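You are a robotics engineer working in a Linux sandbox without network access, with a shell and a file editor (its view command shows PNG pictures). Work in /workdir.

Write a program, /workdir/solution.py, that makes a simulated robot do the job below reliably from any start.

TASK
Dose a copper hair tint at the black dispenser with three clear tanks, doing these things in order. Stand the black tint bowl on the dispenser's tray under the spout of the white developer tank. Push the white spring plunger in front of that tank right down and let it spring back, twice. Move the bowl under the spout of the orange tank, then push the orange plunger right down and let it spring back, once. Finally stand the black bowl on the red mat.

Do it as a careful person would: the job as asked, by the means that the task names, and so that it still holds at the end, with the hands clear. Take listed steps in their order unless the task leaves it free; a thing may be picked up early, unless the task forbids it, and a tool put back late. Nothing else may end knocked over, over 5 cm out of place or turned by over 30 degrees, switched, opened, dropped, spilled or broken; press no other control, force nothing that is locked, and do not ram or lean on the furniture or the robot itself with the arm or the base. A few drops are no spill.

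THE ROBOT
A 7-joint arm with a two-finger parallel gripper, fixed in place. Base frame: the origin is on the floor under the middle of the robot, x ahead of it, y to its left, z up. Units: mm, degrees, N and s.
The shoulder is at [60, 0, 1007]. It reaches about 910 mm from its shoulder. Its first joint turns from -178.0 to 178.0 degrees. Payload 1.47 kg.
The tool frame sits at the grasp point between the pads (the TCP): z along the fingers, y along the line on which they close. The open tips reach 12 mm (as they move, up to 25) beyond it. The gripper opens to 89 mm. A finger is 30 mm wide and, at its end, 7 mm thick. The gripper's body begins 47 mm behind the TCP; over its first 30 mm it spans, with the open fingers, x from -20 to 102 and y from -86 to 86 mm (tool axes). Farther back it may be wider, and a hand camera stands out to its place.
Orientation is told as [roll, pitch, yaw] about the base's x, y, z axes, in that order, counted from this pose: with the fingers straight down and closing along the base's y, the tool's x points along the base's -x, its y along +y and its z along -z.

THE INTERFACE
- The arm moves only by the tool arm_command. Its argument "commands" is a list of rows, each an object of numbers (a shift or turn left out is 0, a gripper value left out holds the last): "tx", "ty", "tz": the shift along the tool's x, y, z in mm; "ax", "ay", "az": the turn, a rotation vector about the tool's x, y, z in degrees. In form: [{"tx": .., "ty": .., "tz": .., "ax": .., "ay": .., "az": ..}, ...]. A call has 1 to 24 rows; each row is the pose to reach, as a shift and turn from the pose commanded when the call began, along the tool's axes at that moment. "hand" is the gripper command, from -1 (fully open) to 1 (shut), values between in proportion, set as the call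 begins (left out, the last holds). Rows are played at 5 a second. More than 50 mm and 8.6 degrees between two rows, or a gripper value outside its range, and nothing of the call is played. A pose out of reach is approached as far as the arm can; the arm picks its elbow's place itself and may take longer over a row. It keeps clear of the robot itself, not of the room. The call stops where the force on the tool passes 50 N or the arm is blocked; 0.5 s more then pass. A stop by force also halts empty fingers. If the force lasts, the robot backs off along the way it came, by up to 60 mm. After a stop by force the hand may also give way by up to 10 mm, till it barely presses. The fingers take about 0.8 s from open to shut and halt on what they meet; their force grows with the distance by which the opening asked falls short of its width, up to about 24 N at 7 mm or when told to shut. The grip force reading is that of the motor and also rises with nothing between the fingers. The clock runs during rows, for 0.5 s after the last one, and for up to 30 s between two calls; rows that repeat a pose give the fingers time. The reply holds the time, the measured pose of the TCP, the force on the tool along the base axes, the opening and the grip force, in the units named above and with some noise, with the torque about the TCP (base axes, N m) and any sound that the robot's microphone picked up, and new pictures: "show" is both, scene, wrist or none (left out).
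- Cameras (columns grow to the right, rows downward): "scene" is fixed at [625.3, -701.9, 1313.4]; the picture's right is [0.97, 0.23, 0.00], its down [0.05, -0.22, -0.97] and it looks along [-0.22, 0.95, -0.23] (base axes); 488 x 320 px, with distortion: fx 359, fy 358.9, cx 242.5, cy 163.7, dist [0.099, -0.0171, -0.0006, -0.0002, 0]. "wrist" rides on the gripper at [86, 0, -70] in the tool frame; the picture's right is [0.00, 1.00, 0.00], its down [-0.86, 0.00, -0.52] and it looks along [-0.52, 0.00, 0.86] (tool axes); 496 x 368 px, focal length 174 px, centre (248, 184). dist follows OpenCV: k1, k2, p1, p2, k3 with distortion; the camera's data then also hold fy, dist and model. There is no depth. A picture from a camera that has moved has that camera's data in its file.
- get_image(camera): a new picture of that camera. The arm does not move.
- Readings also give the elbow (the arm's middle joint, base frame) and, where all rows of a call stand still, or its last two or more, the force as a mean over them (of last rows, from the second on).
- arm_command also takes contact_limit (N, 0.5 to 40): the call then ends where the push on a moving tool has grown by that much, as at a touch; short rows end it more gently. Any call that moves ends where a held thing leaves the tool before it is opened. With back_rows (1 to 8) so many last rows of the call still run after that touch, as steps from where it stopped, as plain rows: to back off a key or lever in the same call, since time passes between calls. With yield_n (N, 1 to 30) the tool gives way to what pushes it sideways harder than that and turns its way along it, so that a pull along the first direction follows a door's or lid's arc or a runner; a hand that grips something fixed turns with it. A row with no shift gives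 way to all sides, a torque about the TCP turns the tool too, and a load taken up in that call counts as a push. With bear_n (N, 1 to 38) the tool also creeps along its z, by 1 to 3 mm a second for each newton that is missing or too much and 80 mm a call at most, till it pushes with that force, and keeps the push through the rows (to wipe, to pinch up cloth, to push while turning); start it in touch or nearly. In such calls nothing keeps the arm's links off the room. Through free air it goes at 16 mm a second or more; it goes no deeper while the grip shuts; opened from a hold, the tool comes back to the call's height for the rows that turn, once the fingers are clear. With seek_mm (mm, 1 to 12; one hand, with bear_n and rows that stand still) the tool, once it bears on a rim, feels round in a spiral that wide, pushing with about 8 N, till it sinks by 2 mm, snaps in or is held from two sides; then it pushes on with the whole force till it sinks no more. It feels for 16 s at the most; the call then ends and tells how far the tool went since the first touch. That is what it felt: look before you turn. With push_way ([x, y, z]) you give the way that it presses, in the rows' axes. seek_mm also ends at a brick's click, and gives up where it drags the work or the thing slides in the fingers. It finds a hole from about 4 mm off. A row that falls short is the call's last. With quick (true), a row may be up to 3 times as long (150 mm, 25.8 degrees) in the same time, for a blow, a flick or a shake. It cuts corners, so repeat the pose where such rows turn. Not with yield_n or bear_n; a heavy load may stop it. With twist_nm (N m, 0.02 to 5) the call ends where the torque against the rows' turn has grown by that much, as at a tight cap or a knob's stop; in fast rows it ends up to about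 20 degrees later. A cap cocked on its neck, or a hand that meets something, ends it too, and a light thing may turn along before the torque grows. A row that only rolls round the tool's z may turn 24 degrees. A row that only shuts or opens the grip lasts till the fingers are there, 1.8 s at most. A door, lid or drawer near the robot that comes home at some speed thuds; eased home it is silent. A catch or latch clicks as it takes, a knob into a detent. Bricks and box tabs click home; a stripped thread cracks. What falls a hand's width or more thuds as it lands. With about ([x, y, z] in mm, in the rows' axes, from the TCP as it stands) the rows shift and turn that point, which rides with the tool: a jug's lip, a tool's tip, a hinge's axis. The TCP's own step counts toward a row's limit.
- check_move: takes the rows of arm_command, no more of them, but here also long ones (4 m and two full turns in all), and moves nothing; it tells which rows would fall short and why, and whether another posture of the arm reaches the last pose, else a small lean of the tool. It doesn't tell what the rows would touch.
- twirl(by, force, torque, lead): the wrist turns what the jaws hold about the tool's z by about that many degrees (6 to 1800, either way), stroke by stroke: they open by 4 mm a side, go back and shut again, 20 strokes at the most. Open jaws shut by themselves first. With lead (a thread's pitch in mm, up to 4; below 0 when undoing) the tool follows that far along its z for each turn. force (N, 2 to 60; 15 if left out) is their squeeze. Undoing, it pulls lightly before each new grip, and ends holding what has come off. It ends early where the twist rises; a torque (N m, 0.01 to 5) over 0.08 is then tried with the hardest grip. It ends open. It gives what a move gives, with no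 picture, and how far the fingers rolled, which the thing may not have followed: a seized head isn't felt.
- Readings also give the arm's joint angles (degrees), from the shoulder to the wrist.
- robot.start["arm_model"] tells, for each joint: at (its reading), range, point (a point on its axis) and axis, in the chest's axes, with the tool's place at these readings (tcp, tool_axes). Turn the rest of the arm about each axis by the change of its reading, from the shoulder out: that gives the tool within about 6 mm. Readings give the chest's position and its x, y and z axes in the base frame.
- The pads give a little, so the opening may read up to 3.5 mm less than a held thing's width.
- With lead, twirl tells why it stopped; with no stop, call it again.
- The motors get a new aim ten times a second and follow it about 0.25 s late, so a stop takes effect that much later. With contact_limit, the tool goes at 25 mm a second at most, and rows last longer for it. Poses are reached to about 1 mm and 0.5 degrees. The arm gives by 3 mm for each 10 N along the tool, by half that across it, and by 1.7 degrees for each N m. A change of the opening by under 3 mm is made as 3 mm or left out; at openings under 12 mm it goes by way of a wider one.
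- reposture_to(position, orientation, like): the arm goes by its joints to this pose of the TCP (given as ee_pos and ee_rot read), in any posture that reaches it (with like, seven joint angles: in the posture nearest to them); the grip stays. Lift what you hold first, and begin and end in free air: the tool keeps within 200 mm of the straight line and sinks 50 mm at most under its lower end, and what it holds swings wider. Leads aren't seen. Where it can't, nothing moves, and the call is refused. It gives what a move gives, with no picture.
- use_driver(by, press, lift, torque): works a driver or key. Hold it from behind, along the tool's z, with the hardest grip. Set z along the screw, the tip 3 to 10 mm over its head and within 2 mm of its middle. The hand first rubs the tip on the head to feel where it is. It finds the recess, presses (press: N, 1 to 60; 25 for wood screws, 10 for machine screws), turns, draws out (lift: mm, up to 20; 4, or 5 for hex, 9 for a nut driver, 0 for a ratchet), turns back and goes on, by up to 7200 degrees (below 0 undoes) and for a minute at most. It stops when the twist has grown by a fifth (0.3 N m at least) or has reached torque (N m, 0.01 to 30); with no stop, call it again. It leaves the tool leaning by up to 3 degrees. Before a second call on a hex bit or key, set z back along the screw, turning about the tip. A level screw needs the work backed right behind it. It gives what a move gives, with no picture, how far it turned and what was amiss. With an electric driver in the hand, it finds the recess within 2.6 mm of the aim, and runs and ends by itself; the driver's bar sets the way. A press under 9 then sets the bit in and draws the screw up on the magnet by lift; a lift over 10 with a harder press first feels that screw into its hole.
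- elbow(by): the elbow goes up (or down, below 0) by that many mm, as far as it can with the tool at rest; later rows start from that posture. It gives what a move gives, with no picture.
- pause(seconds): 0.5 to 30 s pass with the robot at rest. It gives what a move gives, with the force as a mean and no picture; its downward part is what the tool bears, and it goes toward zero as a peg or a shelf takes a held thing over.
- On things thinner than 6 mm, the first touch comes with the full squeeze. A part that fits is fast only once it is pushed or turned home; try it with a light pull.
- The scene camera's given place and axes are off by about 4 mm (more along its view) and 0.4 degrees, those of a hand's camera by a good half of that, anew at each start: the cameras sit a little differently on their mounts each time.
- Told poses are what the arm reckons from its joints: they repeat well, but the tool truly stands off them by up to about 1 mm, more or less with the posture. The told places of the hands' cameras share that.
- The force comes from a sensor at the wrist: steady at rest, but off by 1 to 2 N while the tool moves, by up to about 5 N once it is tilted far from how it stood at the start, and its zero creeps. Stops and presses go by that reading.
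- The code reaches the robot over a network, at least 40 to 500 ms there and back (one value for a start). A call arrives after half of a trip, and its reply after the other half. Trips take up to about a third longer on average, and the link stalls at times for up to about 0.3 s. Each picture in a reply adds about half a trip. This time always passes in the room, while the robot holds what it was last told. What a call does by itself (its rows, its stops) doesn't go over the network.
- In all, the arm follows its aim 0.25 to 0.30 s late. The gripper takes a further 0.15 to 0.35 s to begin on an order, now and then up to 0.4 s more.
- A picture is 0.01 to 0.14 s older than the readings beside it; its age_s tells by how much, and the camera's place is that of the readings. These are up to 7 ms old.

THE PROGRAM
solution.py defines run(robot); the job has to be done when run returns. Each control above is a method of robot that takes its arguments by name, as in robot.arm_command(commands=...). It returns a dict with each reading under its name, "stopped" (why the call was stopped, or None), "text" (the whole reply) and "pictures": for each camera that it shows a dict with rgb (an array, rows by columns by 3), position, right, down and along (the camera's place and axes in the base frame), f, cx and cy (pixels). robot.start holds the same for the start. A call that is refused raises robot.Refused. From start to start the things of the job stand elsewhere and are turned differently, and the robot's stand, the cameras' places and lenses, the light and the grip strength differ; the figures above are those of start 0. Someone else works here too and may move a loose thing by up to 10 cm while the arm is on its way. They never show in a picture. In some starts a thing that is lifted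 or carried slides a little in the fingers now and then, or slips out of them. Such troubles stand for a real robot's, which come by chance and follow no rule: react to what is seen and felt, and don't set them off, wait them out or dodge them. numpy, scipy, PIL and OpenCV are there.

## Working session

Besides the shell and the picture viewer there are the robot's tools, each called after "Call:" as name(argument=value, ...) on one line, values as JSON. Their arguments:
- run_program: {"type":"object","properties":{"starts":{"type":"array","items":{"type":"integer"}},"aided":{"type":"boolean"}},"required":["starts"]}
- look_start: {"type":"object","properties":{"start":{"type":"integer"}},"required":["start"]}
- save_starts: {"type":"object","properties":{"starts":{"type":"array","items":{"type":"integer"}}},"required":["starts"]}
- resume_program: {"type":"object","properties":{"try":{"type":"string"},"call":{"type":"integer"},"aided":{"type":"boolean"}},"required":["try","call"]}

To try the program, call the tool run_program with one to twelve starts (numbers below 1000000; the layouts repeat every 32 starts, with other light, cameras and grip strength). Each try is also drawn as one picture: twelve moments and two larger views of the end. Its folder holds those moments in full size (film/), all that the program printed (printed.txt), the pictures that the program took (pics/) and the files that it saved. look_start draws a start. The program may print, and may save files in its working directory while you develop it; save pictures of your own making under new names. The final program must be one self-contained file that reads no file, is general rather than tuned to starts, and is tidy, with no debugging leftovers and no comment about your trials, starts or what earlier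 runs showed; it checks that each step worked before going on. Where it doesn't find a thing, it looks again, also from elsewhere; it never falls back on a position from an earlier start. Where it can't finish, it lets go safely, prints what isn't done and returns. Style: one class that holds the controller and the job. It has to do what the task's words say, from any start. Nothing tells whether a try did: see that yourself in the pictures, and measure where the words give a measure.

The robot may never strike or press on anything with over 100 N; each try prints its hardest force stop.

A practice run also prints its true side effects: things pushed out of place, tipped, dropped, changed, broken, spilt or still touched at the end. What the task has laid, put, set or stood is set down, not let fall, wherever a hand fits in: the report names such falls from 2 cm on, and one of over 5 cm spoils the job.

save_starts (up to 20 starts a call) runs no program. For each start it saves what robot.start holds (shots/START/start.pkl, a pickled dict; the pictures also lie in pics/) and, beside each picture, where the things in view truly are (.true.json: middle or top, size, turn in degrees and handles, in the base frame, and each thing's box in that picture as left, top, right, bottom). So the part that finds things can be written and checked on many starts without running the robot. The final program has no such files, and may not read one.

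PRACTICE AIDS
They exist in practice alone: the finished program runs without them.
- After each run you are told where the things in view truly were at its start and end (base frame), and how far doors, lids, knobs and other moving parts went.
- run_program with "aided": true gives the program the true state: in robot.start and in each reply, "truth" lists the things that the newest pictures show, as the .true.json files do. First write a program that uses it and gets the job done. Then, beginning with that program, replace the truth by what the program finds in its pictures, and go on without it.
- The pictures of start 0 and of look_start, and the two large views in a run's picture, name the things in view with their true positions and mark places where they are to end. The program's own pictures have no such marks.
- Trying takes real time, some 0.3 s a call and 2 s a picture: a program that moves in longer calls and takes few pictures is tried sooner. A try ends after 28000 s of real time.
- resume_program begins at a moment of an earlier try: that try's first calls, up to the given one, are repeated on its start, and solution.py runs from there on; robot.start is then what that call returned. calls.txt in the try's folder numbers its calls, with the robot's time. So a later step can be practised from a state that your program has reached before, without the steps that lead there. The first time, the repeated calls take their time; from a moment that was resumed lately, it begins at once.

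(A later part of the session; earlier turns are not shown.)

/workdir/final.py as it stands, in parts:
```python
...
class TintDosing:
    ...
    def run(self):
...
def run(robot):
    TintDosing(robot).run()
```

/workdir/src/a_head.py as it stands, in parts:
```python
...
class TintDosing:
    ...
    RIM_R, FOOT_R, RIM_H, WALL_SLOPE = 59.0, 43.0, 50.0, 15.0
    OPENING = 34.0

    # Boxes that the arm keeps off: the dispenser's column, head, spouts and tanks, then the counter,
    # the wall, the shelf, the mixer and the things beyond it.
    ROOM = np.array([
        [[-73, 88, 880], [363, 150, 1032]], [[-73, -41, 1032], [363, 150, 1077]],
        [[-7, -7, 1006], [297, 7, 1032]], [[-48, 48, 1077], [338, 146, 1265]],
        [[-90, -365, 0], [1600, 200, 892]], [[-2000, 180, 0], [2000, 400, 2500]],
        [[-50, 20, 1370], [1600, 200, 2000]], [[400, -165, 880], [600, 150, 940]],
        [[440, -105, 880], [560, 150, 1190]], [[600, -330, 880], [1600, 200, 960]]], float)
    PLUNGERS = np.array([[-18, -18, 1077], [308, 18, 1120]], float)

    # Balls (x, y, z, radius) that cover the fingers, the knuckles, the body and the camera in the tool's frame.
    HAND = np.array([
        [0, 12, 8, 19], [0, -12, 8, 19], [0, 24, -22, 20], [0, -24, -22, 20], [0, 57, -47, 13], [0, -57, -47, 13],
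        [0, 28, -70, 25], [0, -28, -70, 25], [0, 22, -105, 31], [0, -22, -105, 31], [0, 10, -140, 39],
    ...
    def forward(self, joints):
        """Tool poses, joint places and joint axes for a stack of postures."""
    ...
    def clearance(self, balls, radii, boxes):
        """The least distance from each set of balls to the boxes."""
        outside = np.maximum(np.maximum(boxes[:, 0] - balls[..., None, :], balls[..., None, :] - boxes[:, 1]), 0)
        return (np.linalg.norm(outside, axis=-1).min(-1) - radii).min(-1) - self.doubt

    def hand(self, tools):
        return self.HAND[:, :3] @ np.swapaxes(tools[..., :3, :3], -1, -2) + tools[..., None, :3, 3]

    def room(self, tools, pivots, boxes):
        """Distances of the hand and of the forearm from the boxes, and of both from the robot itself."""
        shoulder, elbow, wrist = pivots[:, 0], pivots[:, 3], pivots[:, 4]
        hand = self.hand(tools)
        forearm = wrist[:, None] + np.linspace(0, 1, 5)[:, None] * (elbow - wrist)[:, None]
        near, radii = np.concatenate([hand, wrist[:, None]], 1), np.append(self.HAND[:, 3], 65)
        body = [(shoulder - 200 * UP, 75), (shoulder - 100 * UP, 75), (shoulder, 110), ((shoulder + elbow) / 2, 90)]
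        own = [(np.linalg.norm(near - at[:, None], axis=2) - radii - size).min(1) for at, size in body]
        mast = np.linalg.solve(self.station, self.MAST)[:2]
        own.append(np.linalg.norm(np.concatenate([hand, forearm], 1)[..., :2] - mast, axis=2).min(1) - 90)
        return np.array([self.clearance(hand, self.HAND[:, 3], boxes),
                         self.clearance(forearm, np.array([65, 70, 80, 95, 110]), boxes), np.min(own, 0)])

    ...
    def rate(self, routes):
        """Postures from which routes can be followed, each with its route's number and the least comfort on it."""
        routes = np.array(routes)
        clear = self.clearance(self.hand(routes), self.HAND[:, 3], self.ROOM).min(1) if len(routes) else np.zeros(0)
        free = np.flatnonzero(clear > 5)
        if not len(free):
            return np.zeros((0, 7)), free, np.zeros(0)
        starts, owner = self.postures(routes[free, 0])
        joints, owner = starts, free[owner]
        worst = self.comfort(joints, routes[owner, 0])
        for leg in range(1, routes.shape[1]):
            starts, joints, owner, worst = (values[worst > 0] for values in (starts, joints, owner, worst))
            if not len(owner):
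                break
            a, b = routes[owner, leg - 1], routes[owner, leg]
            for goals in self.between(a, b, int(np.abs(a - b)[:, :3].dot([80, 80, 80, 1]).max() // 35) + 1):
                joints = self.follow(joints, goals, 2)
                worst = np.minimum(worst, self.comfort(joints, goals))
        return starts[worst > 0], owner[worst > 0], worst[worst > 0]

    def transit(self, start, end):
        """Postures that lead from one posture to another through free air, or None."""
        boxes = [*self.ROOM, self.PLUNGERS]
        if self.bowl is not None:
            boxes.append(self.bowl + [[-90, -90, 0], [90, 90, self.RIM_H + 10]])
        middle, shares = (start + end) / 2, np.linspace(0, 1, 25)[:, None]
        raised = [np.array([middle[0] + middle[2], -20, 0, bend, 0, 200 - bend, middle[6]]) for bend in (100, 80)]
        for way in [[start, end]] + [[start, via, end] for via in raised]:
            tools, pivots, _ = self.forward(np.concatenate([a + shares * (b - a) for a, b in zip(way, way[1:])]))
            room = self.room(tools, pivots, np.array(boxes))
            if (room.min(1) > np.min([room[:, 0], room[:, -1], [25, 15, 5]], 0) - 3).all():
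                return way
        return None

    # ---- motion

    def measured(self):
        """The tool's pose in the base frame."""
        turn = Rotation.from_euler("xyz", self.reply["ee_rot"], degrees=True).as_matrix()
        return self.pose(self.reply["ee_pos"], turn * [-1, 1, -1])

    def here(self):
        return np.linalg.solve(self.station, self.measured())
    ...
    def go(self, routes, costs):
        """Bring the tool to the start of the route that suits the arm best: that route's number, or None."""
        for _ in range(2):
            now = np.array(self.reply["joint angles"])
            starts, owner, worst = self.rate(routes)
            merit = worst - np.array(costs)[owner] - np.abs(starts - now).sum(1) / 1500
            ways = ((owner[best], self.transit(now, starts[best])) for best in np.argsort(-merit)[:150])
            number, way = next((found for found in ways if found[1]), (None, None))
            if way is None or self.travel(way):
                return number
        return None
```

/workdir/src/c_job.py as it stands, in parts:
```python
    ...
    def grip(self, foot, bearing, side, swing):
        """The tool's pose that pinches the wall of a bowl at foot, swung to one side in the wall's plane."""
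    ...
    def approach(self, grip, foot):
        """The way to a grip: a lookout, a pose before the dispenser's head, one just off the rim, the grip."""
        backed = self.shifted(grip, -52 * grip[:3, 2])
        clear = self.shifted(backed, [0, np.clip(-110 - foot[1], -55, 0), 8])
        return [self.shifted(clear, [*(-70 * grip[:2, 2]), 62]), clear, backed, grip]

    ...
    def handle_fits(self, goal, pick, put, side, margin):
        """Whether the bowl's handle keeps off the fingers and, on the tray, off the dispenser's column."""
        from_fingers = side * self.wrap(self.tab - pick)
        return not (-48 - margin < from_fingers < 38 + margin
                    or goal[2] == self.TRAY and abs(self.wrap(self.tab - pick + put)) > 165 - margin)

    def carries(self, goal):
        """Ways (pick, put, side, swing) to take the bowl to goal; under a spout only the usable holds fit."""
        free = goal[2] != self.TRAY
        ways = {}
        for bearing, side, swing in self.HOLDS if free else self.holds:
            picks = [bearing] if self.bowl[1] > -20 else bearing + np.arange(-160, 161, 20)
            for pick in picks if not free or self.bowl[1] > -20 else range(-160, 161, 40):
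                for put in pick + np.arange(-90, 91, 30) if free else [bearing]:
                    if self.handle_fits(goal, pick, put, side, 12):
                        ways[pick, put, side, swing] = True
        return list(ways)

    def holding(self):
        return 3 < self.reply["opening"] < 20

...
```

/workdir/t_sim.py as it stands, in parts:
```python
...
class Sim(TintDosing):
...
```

```bash
cd /workdir && cat > t_dbg.py <<'E'
from t_sim import *
s=Sim(16)
og=s.go
def go(routes,costs):
    n=og(routes,costs)
    print(len(routes),n,np.round(s.q),np.round(s.forward(s.q[None])[1][0,0]))
    if n is None:
        st,ow,w=s.rate(routes);print(len(st),w.max() if len(w) else 0)
        b=np.argsort(-(w-np.abs(st-s.q).sum(1)/1500))[:3]
        for i in b:
            T,P,_=s.forward(np.linspace(s.q,st[i],9));print(np.round(st[i]),w[i]);print(np.round(s.room(T,P,s.ROOM)))
    return n
s.go=go;s.run()
E
python t_dbg.py
```

```text
24 14 [  6. -34. -26. 124. -43.  65.  86.] [-225. -535. 1007.]
24 10 [  55.  -41.  -87.   78.   -1.  102. -130.] [-225. -535. 1007.]
76 7 [ -21.   28.  -76.  109.   68.  118. -123.] [-225. -535. 1007.]
120 None [ 97.  35. -93. 131. 137. -39. -56.] [-225. -535. 1007.]
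1291 1.0
[ 17. -10. -56. 101.  36.  74. -82.] 0.993428881954847
[[ 85.   2. -20. -25. -24. -24. -19.  28.  82.]
 [230. 186. 144. 111.  99. 118. 161. 186. 234.]
 [ 86. 115. 139. 158. 171. 178. 178. 172. 160.]]
[ 11.  -9. -51. 101.  38.  75. -83.] 1.0
[[ 85.   3. -19. -25. -25. -24. -19.  28.  82.]
 [230. 184. 141. 106.  92. 113. 160. 185. 234.]
 [ 86. 117. 143. 162. 175. 181. 180. 172. 158.]]
[ 10. -29. -35. 123.   5.  40. -75.] 1.0
[[ 85.  28.  -0.  -4. -25. -20. -10.  33.  82.]
 [230. 185. 147. 117. 103. 115. 155. 215. 269.]
 [ 86. 118. 143. 160. 170. 171. 164. 149. 125.]]
Stopped: the arm has no way to the plunger. Not done: two strokes of developer into the bowl; one stroke of copper tint into the bowl; standing the bowl on the mat.
```

```bash
cd /workdir && python - <<'E'
import re
def sub(path,a,b,new):
    s=open(path).read();i=s.index(a);j=s.index(b,i);open(path,'w').write(s[:i]+new+s[j:])
sub('src/a_head.py',"    def transit(self","    # ---- motion",'''    def transit(self, start, end):
        """Postures that lead from one posture to another through free air, directly or by a third; or None."""
        boxes = [*self.ROOM, self.PLUNGERS]
        if self.bowl is not None:
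            boxes.append(self.bowl + [[-90, -90, 0], [90, 90, self.RIM_H + 10]])
        detours = np.random.default_rng(0).normal(size=(80, 7)) * [25, 25, 25, 25, 40, 40, 20]
        detours = [np.zeros(7), *sorted(detours, key=np.linalg.norm)]
        shares = np.linspace(0, 1, 20)[:, None]
        for detour in detours:
            via = np.clip((start + end) / 2 + detour, self.limits[:, 0] + 10, self.limits[:, 1] - 10)
            joints = np.concatenate([start + shares * (via - start), via + shares * (end - via)])
            room = self.room(*self.forward(joints)[:2], np.array(boxes))
            if (room.min(1) > np.min([room[:, 0], room[:, -1], [35, 25, 10]], 0) - 3).all():
                return [start, via, end] if detour.any() else [start, end]
        return None

''')
s=open('src/a_head.py').read().replace("np.argsort(-merit)[:150]","np.argsort(-merit)[:40]").replace("[1600, 200, 892]]","[1600, 200, 887]]")
s=s.replace('''        clear = self.clearance(self.hand(routes), self.HAND[:, 3], self.ROOM).min(1) if len(routes) else np.zeros(0)
        free = np.flatnonzero(clear > 5)
''','''        free = np.flatnonzero([self.passes(route) for route in routes])
''').replace('''    def room(self, tools''','''    def passes(self, tools):
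        """Whether the hand keeps off the room in all these poses."""
        return self.clearance(self.hand(np.array(tools)), self.HAND[:, 3], self.ROOM).min() > 5

    def room(self, tools''')
open('src/a_head.py','w').write(s)
sub('src/c_job.py',"    def carries(self","    def holding",'''    def carries(self, goal):
        """A choice of ways (pick, put, side, swing) to take the bowl to goal."""
        ways = []
        for bearing, side, swing in self.holds if goal[2] == self.TRAY else self.HOLDS:
            for pick in bearing + np.arange(-160, 161, 20):
                if self.passes(self.approach(self.grip(self.bowl, pick, side, swing), self.bowl)):
                    puts = [bearing] if goal[2] == self.TRAY else pick + np.arange(-90, 91, 30)
                    ways += [(pick, put, side, swing) for put in puts if self.handle_fits(goal, pick, put, side, 12)]
        return [ways[number] for number in np.random.default_rng(0).permutation(len(ways))[:200]]

''')
E
cat > mk.sh <<'E'
cd /workdir; cat src/a_head.py src/b_vision.py src/c_job.py > final.py
if [ "$1" = dev ]; then cat final.py src/dev.py > solution.py; fi
E
sh mk.sh; export OMP_NUM_THREADS=1 OPENBLAS_NUM_THREADS=1; (python t_sim.py 0 16 > o1.txt 2>&1 &  python t_sim.py 16 32 > o2.txt 2>&1; wait); cat o1.txt o2.txt | sed 's/T1:[0-9]* //g; s/\[120 /[/g'
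```

```text
0 12 [85 c0.66] (-22,-42,-1,55) [c1.00] [33 c1.00] (-30,-50,-1,62) [c1.00] [200 c0.94] (-47,-47,-1,62) ok 4.9s
1 4 [28 c0.78] (110,50,1,62) [c1.00] T2:145 [16 c0.81] (18,38,1,62) [c0.70] [200 c0.89] (50,50,1,62) ok 3.8s
2 10 [74 c0.74] (2,-38,-1,62) [c1.00] [20 c1.00] (-30,-50,-1,62) [c1.00] [200 c0.89] (33,3,1,55) ok 4.5s
3 7 T2:119 [54 c0.77] (82,42,1,55) [c1.00] [19 c0.93] (42,42,1,55) [c1.00] [200 c0.63] (36,6,1,62) ok 4.9s
4 14 [117 c0.49] (7,-33,-1,55) [c1.00] [28 c1.00] (-33,-33,-1,55) [c1.00] [200 c0.75] (33,3,1,55) ok 5.3s
5 3 [27 c0.87] (-30,-50,-1,62) [c1.00] [6 c0.84] (-42,-42,-1,55) [c1.00] [168 c0.88] (-50,-80,-1,62) ok 2.7s
6 12 [89 c0.54] (-58,-38,-1,62) T2:129 [c0.50] [7 c0.98] (-38,-38,-1,62) [c1.00] T2:139 [56 c0.74] (-44,-44,-1,55) ok 1.9s
7 7 [57 c0.99] (-13,-33,-1,55) [c1.00] [16 c0.74] (-42,-42,-1,55) [c1.00] [175 c0.65] (16,16,1,62) ok 3.0s
8 9 [68 c0.49] (-50,-50,-1,62) [c1.00] [3 c0.77] (-50,-50,-1,62) [c1.00] [28 c0.97] (-50,-50,-1,62) T2:187 ok 1.0s
9 14 [118 c0.60] (-7,-27,-1,62) [c0.99] [40 c0.91] (-33,-33,-1,55) [c1.00] [200 c0.94] (-27,-27,-1,62) ok 4.4s
10 13 [92 c0.93] (18,-42,-1,55) [c0.66] [32 c0.99] (-50,-50,-1,62) [c0.50] [200 c0.94] (33,3,1,55) ok 4.8s
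11 8 [72 c0.93] (-22,-42,-1,55) [c0.98] [19 c0.92] (-42,-42,-1,55) [c1.00] [161 c0.92] (-42,-42,-1,55) ok 2.7s
12 7 [30 c0.74] (-13,-33,-1,55) [c0.49] [15 c0.94] (-27,-27,-1,62) [c1.00] [200 c0.75] (44,44,1,55) ok 4.7s
13 7 [48 c0.51] (87,27,1,62) T2:112 [c1.00] [13 c0.99] (-30,-50,-1,62) [c1.00] [200 c0.89] (-42,-42,-1,55) ok 3.9s
14 12 [81 c0.70] (-78,-38,-1,62) T2:98 [c1.00] [31 c1.00] (33,33,1,55) [c1.00] [200 c0.77] (42,12,1,55) ok 4.7s
15 12 [101 c0.81] (13,-27,-1,62) [c1.00] [25 c1.00] (-30,-50,-1,62) [c1.00] [200 c0.87] (33,3,1,55) ok 4.5s
16 8 [51 c0.29] (116,16,1,62) T2:221 [c1.00] [21 c1.00] (-30,-50,-1,62) [c0.84] [200 c0.93] (-50,-50,-1,62) T2:183 ok 4.3s
17 5 [34 c0.72] (7,-33,-1,55) [c0.30] [13 c0.92] (-27,-27,-1,62) [c1.00] [200 c0.72] (44,44,1,55) ok 4.7s
18 12 [98 c1.00] (7,-33,-1,55) [c1.00] [34 c1.00] (-30,-50,-1,62) [c1.00] [200 c0.98] (-50,-50,-1,62) ok 4.8s
19 9 [59 c0.75] (62,42,1,55) [c0.99] [4 c0.93] (42,42,1,55) [c1.00] [49 c0.72] (50,-10,1,62) ok 1.7s
20 5 [34 c0.73] (13,-27,-1,62) [c0.71] [13 c0.85] (-27,-27,-1,62) [c1.00] [200 c0.86] (33,123,1,55) ok 4.9s
21 9 T2:187 [76 c0.87] (-62,-42,-1,55) [c1.00] [23 c0.88] (42,42,1,55) [c1.00] T2:166 [200 c0.74] (18,-12,1,62) ok 4.3s
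22 4 [30 c0.62] (90,50,1,62) [c1.00] T2:115 [13 c0.86] (18,38,1,62) [c0.98] [200 c1.00] (50,50,1,62) ok 4.0s
23 14 [102 c0.94] (22,-38,-1,62) [c1.00] [34 c1.00] (-33,-33,-1,55) [c1.00] [200 c0.80] (33,3,1,55) ok 5.1s
24 2 [12 c0.67] (33,-27,-1,62) [c0.50] [3 c0.83] (-27,-27,-1,62) [c1.00] [196 c0.86] (42,12,1,55) ok 4.0s
25 6 T2:160 [44 c0.84] (38,38,1,62) [c1.00] [15 c0.75] (38,38,1,62) [c1.00] [200 c0.75] (38,38,1,62) ok 2.4s
26 7 T2:189 [46 c0.75] (42,42,1,55) [c1.00] [10 c0.93] (42,42,1,55) [c1.00] [200 c0.91] (33,3,1,55) ok 4.5s
27 8 [53 c0.82] (110,50,1,62) [c1.00] T2:158 [22 c0.93] (-42,-42,-1,55) [c1.00] [200 c0.91] (-50,-50,-1,62) ok 3.8s
28 7 T2:194 [59 c0.70] (73,33,1,55) [c1.00] [10 c0.93] (42,42,1,55) [c1.00] [200 c0.91] (33,3,1,55) ok 4.5s
29 12 [86 c0.54] (26,-34,-1,48) [c1.00] [32 c0.93] (42,42,1,55) [c1.00] [200 c0.66] (33,3,1,55) ok 4.7s
30 7 T2:188 [56 c0.80] (30,50,1,62) [c1.00] [11 c0.93] (42,42,1,55) [c1.00] [126 c0.91] (33,3,1,55) ok 3.7s
31 3 [19 c0.94] (70,50,1,62) [c1.00] [11 c0.88] (50,50,1,62) [c0.66] [200 c0.91] (42,42,1,55) ok 3.4s
```

```bash
cd /workdir; ls; cat mk.sh; cat src/a_head.py
```

```text
aided.py
base.py
clear.py
core.py
final.py
geo.py
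kin.py
mk.sh
mont.py
o1.txt
o2.txt
pics
recs.py
rect.py
runs
shots
solution.py
src
start0
summ.py
summ2.py
t_bowl.py
t_bundle.py
t_cache.py
t_clear.py
t_coarse.py
t_dbg.py
t_dims.py
t_fit.py
t_plan.py
t_plan2.py
t_ring.py
t_ring2.py
t_ring3.py
t_ring4.py
t_show.py
t_sim.py
t_tilt.py
v
views.pkl
cd /workdir; cat src/a_head.py src/b_vision.py src/c_job.py > final.py
if [ "$1" = dev ]; then cat final.py src/dev.py > solution.py; fi
"""Dose a copper hair tint at the three-tank dispenser and stand the bowl on the red mat."""

from itertools import product

import cv2
import numpy as np
from scipy.ndimage import uniform_filter1d
from scipy.optimize import least_squares
from scipy.spatial.transform import Rotation

UP = np.array([0.0, 0.0, 1.0])


class TintDosing:
    """The controller and the job.

    Poses are 4 x 4 matrices in the dispenser's frame, which is found in the pictures: its origin lies on the
    floor under the white plunger, x runs along the tanks and y into the dispenser. A bearing is an angle round
    the bowl, anticlockwise from the side that faces away from the dispenser.
    """

    COUNTER, MAT, TRAY = 880.0, 887.0, 892.0
    PITCH, CAP_TOP, STROKE = 145.0, 1120.0, 22.0
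    RIM_R, FOOT_R, RIM_H, WALL_SLOPE = 59.0, 43.0, 50.0, 15.0
    OPENING = 34.0

    # Boxes that the arm keeps off: the dispenser's column, head, spouts and tanks, then the counter,
    # the wall, the shelf, the mixer and the things beyond it.
    ROOM = np.array([
        [[-73, 88, 880], [363, 150, 1032]], [[-73, -41, 1032], [363, 150, 1077]],
        [[-7, -7, 1006], [297, 7, 1032]], [[-48, 48, 1077], [338, 146, 1265]],
        [[-90, -365, 0], [1600, 200, 887]], [[-2000, 180, 0], [2000, 400, 2500]],
        [[-50, 20, 1370], [1600, 200, 2000]], [[400, -165, 880], [600, 150, 940]],
        [[440, -105, 880], [560, 150, 1190]], [[600, -330, 880], [1600, 200, 960]]], float)
    PLUNGERS = np.array([[-18, -18, 1077], [308, 18, 1120]], float)

    # Balls (x, y, z, radius) that cover the fingers, the knuckles, the body and the camera in the tool's frame.
    HAND = np.array([
        [0, 12, 8, 19], [0, -12, 8, 19], [0, 24, -22, 20], [0, -24, -22, 20], [0, 57, -47, 13], [0, -57, -47, 13],
        [0, 28, -70, 25], [0, -28, -70, 25], [0, 22, -105, 31], [0, -22, -105, 31], [0, 10, -140, 39],
        [0, -10, -140, 39], [0, 0, -175, 50], [0, 0, -215, 48], [0, 0, -250, 55], [-42, 0, -101, 26],
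        [86, 0, -78, 24]], float)
    MAST = np.array([-85.0, 162.0, 0.0, 1.0])

    # Holds on the rim (bearing, side, swing) with which the hand stays clear of the dispenser's head.
    HOLDS = [(side * bearing, side, swing) for side in (1, -1) for bearing, swing in
             ((34, 48), (24, 55), (33, 55), (42, 55), (16, 62), (27, 62), (38, 62), (50, 62))]

    def __init__(self, robot):
        self.robot, self.reply = robot, robot.start
        self.aim = self.measured()
        self.station, self.trim, self.doubt = np.eye(4), np.eye(4), 50.0
        self.bowl, self.tab, self.mat, self.holds = None, None, None, self.HOLDS
        self.mount = np.linalg.inv(self.aim) @ self.camera(self.view())
        self.mount[:3, :3] = Rotation.from_matrix(self.mount[:3, :3]).as_matrix()
        model, chest = robot.start["arm_model"], np.array(robot.start["chest position"])
        self.zero, self.limits = np.array(model["at"]), np.array(model["range"])
        self.axes = np.array(model["axis"]) / np.linalg.norm(model["axis"], axis=1)[:, None]
        self.pivots = np.array(model["point"]) + chest
        self.tool = self.pose(model["tcp"] + chest, Rotation.from_matrix(np.transpose(model["tool_axes"])).as_matrix())

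    # ---- geometry

    @staticmethod
    def pose(place, turn=np.eye(3)):
        pose = np.eye(4)
        pose[:3, :3], pose[:3, 3] = turn, place
        return pose

    @classmethod
    def yawed(cls, place, degrees):
        return cls.pose(place, Rotation.from_euler("z", degrees, degrees=True).as_matrix())

    @classmethod
    def shifted(cls, pose, shift):
        return cls.pose(pose[:3, 3] + shift, pose[:3, :3])

    @staticmethod
    def wrap(degrees):
        return (degrees + 180.0) % 360.0 - 180.0

    @staticmethod
    def apart(a, b):
        """Level distance between two places."""
        return np.hypot(a[0] - b[0], a[1] - b[1])

    @staticmethod
    def gap(a, b):
        """Distance and angle between two poses."""
        return (np.linalg.norm(a[:3, 3] - b[:3, 3]),
                np.degrees(Rotation.from_matrix(a[:3, :3].T @ b[:3, :3]).magnitude()))

    @staticmethod
    def between(a, b, parts):
        """Poses, or stacks of them, from a (left out) to b in equal parts."""
        turn = Rotation.from_matrix(np.swapaxes(a[..., :3, :3], -1, -2) @ b[..., :3, :3]).as_rotvec()
        for share in np.arange(1, parts + 1) / parts:
            pose = a + share * (b - a)
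            pose[..., :3, :3] = a[..., :3, :3] @ Rotation.from_rotvec(share * turn).as_matrix()
            yield pose

    # ---- the arm's model

    def forward(self, joints):
        """Tool poses, joint places and joint axes for a stack of postures."""
        chain = np.tile(np.linalg.inv(self.station), (len(joints), 1, 1))
        link = np.tile(np.eye(4), (len(joints), 1, 1))
        pivots, axes = [], []
        for axis, pivot, angle in zip(self.axes, self.pivots, np.radians(joints - self.zero).T):
            axes.append(chain[:, :3, :3] @ axis)
            pivots.append(chain[:, :3, :3] @ pivot + chain[:, :3, 3])
            link[:, :3, :3] = Rotation.from_rotvec(angle[:, None] * axis).as_matrix()
            link[:, :3, 3] = pivot - link[:, :3, :3] @ pivot
            chain = chain @ link
        return chain @ self.tool, np.stack(pivots, 1), np.stack(axes, 1)

    @staticmethod
    def slopes(tools, pivots, axes):
        """How the tool shifts (in units of 300 mm) and turns with each joint."""
        return np.concatenate([np.cross(axes, tools[:, None, :3, 3] - pivots) / 300, axes], 2)

    def follow(self, joints, goals, rounds, freedom=np.ones(7)):
        """Postures that come nearer to the goals with the least change of the joints, as the arm's own do."""
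        for _ in range(rounds):
            tools, pivots, axes = self.forward(joints)
            slopes = self.slopes(tools, pivots, axes) * freedom[:, None]
            turn = Rotation.from_matrix(goals[:, :3, :3] @ tools[:, :3, :3].transpose(0, 2, 1)).as_rotvec()
            miss = np.concatenate([(goals - tools)[:, :3, 3] / 300, turn], 1)
            normal = slopes.transpose(0, 2, 1) @ slopes + 1e-4 * np.eye(6)
            step = np.degrees(slopes @ np.linalg.solve(normal, miss[..., None]))[..., 0]
            joints = joints + step / np.maximum(1, np.abs(step).max(1, keepdims=True) / 25)
        return joints

    def clearance(self, balls, radii, boxes):
        """The least distance from each set of balls to the boxes."""
        outside = np.maximum(np.maximum(boxes[:, 0] - balls[..., None, :], balls[..., None, :] - boxes[:, 1]), 0)
        return (np.linalg.norm(outside, axis=-1).min(-1) - radii).min(-1) - self.doubt

    def hand(self, tools):
        return self.HAND[:, :3] @ np.swapaxes(tools[..., :3, :3], -1, -2) + tools[..., None, :3, 3]

    def passes(self, tools):
        """Whether the hand keeps off the room in all these poses."""
        return self.clearance(self.hand(np.array(tools)), self.HAND[:, 3], self.ROOM).min() > 5

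    def room(self, tools, pivots, boxes):
        """Distances of the hand and of the forearm from the boxes, and of both from the robot itself."""
        shoulder, elbow, wrist = pivots[:, 0], pivots[:, 3], pivots[:, 4]
        hand = self.hand(tools)
        forearm = wrist[:, None] + np.linspace(0, 1, 5)[:, None] * (elbow - wrist)[:, None]
        near, radii = np.concatenate([hand, wrist[:, None]], 1), np.append(self.HAND[:, 3], 65)
        body = [(shoulder - 200 * UP, 75), (shoulder - 100 * UP, 75), (shoulder, 110), ((shoulder + elbow) / 2, 90)]
        own = [(np.linalg.norm(near - at[:, None], axis=2) - radii - size).min(1) for at, size in body]
        mast = np.linalg.solve(self.station, self.MAST)[:2]
        own.append(np.linalg.norm(np.concatenate([hand, forearm], 1)[..., :2] - mast, axis=2).min(1) - 90)
        return np.array([self.clearance(hand, self.HAND[:, 3], boxes),
                         self.clearance(forearm, np.array([65, 70, 80, 95, 110]), boxes), np.min(own, 0)])

    def comfort(self, joints, goals):
        """How well postures reach their goals and keep off joint ends and obstacles: 1 at best, unusable below 0."""
        tools, pivots, axes = self.forward(joints)
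        slopes = self.slopes(tools, pivots, axes)
        agility = np.sqrt(np.abs(np.linalg.eigvalsh(slopes.transpose(0, 2, 1) @ slopes)[:, 0]))
        ends = np.minimum(joints - self.limits[:, 0], self.limits[:, 1] - joints).min(1)
        hand, forearm, own = self.room(tools, pivots, self.ROOM)
        miss = np.abs(goals - tools)[:, :3].dot([30, 30, 30, 1]).max(1)
        return np.min([(ends - 8) / 30, (joints[:, 3] - 35) / 30, (agility - 0.06) / 0.12, (hand - 5) / 11,
                       (forearm - 10) / 50, own / 60, (pivots[:, 3, 2] - pivots[:, 0, 2] - 80) / 120,
                       2 - miss / 2, np.ones(len(joints))], 0)

    def postures(self, goals):
        """Elbow-up postures for the goals, and the number of each one's goal."""
        now = np.array([self.reply["joint angles"]])
        tools, pivots, _ = self.forward(now)
        onward = now.repeat(len(goals), 0)
        for step in self.between(tools.repeat(len(goals), 0), goals, 12):
            onward = self.follow(onward, step, 2)
        wrists = (goals[:, :3, 3] - 250 * goals[:, :3, 2] - pivots[0, 0]) @ self.station[:3, :3].T
        heading = np.degrees(np.arctan2(wrists[:, 1], wrists[:, 0]))
        wrist_ways = ((-60, 60), (60, 60), (0, 10), (-110, 10), (110, 10), (-50, -30), (50, -30))
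        seeds = np.array([[-0.8 * swing, 0, swing, 120, twist, bend, 0]
                          for swing, (twist, bend) in product(range(-60, 61, 20), wrist_ways)], float)
        owner = np.repeat(np.arange(len(goals)), len(seeds))
        joints = (seeds + heading[:, None, None] * np.eye(7)[0]).reshape(-1, 7)
        joints = self.follow(joints, goals[owner], 22, freedom=np.array([1, 1, 0.3, 1, 1, 1, 1]))
        joints[:, ::2] = self.wrap(joints[:, ::2])
        return np.concatenate([joints, onward]), np.concatenate([owner, np.arange(len(goals))])

    def rate(self, routes):
        """Postures from which routes can be followed, each with its route's number and the least comfort on it."""
        routes = np.array(routes)
        free = np.flatnonzero([self.passes(route) for route in routes])
        if not len(free):
            return np.zeros((0, 7)), free, np.zeros(0)
        starts, owner = self.postures(routes[free, 0])
        joints, owner = starts, free[owner]
        worst = self.comfort(joints, routes[owner, 0])
        for leg in range(1, routes.shape[1]):
            starts, joints, owner, worst = (values[worst > 0] for values in (starts, joints, owner, worst))
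            if not len(owner):
                break
            a, b = routes[owner, leg - 1], routes[owner, leg]
            for goals in self.between(a, b, int(np.abs(a - b)[:, :3].dot([80, 80, 80, 1]).max() // 35) + 1):
                joints = self.follow(joints, goals, 2)
                worst = np.minimum(worst, self.comfort(joints, goals))
        return starts[worst > 0], owner[worst > 0], worst[worst > 0]

    def transit(self, start, end):
        """Postures that lead from one posture to another through free air, directly or by a third; or None."""
        boxes = [*self.ROOM, self.PLUNGERS]
        if self.bowl is not None:
            boxes.append(self.bowl + [[-90, -90, 0], [90, 90, self.RIM_H + 10]])
        detours = np.random.default_rng(0).normal(size=(80, 7)) * [25, 25, 25, 25, 40, 40, 20]
        detours = [np.zeros(7), *sorted(detours, key=np.linalg.norm)]
        shares = np.linspace(0, 1, 20)[:, None]
        for detour in detours:
            via = np.clip((start + end) / 2 + detour, self.limits[:, 0] + 10, self.limits[:, 1] - 10)
            joints = np.concatenate([start + shares * (via - start), via + shares * (end - via)])
            room = self.room(*self.forward(joints)[:2], np.array(boxes))
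            if (room.min(1) > np.min([room[:, 0], room[:, -1], [35, 25, 10]], 0) - 3).all():
                return [start, via, end] if detour.any() else [start, end]
        return None

    # ---- motion

    def measured(self):
        """The tool's pose in the base frame."""
        turn = Rotation.from_euler("xyz", self.reply["ee_rot"], degrees=True).as_matrix()
        return self.pose(self.reply["ee_pos"], turn * [-1, 1, -1])

    def here(self):
        return np.linalg.solve(self.station, self.measured())

    def play(self, poses, step, settle, **options):
        """Lead the tool through poses in straight lines, step mm a row; tells whether nothing stopped it."""
        rows = [self.aim]
        for pose in poses:
            far, wide = self.gap(rows[-1], self.station @ pose)
            rows += self.between(rows[-1], self.station @ pose, int(max(far / step, wide / min(6, step / 3))) + 1)
        rows = rows[1:] + rows[-1:] * settle
        for first in range(0, len(rows), 24):
            batch = rows[first:first + 24]
            commands = [dict(zip(("tx", "ty", "tz", "ax", "ay", "az"),
                                 [*row[:3, 3].tolist(), *Rotation.from_matrix(row[:3, :3]).as_rotvec(degrees=True).tolist()]))
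                        for row in np.linalg.inv(self.aim) @ batch]
            self.reply = self.robot.arm_command(commands=commands, **options)
            if self.reply["stopped"] or "out of reach" in self.reply["text"]:
                self.aim = self.measured()
                return False
            self.aim = batch[-1]
        return True

    def move(self, poses, step=30.0, settle=1, **options):
        """Go through poses in free air; tells whether the tool got to the last."""
        for _ in range(2):
            if not self.play(poses, step, settle, **options):
                return False
            far, wide = self.gap(self.measured(), self.aim)
            if far < 2.5 and wide < 1.2:
                return True
            self.aim, poses = self.measured(), poses[-1:]
        return far < 6 and wide < 3

    def fingers(self, opening):
        if abs(self.reply["opening"] - opening) > 3:
            self.play([], 1, 6, hand=1 - opening / 44.5)

    def travel(self, way):
        """Go through postures by the joints, or else let the tool follow the same path."""
        for start, end in zip(way, way[1:]):
            stages = np.linspace(start, end, int(np.abs(end - start).max() // 70) + 2)
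            for last, joints in zip(stages, stages[1:]):
                path = self.forward(np.linspace(last, joints, 5)[1:])[0]
                goal = self.station @ path[-1]
                turn = Rotation.from_matrix(goal[:3, :3] * [-1, 1, -1]).as_euler("xyz", degrees=True)
                try:
                    self.reply = self.robot.reposture_to(position=goal[:3, 3].tolist(), orientation=turn.tolist(),
                                                         like=joints.tolist())
                    self.aim = self.measured()
                except self.robot.Refused:
                    self.move(path)
                if self.gap(self.measured(), goal)[0] > 20:
                    return False
        return True

    def go(self, routes, costs):
        """Bring the tool to the start of the route that suits the arm best: that route's number, or None."""
        for _ in range(2):
            now = np.array(self.reply["joint angles"])
            starts, owner, worst = self.rate(routes)
            merit = worst - np.array(costs)[owner] - np.abs(starts - now).sum(1) / 1500
            ways = ((owner[best], self.transit(now, starts[best])) for best in np.argsort(-merit)[:40])
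            number, way = next((found for found in ways if found[1]), (None, None))
            if way is None or self.travel(way):
                return number
        return None
```

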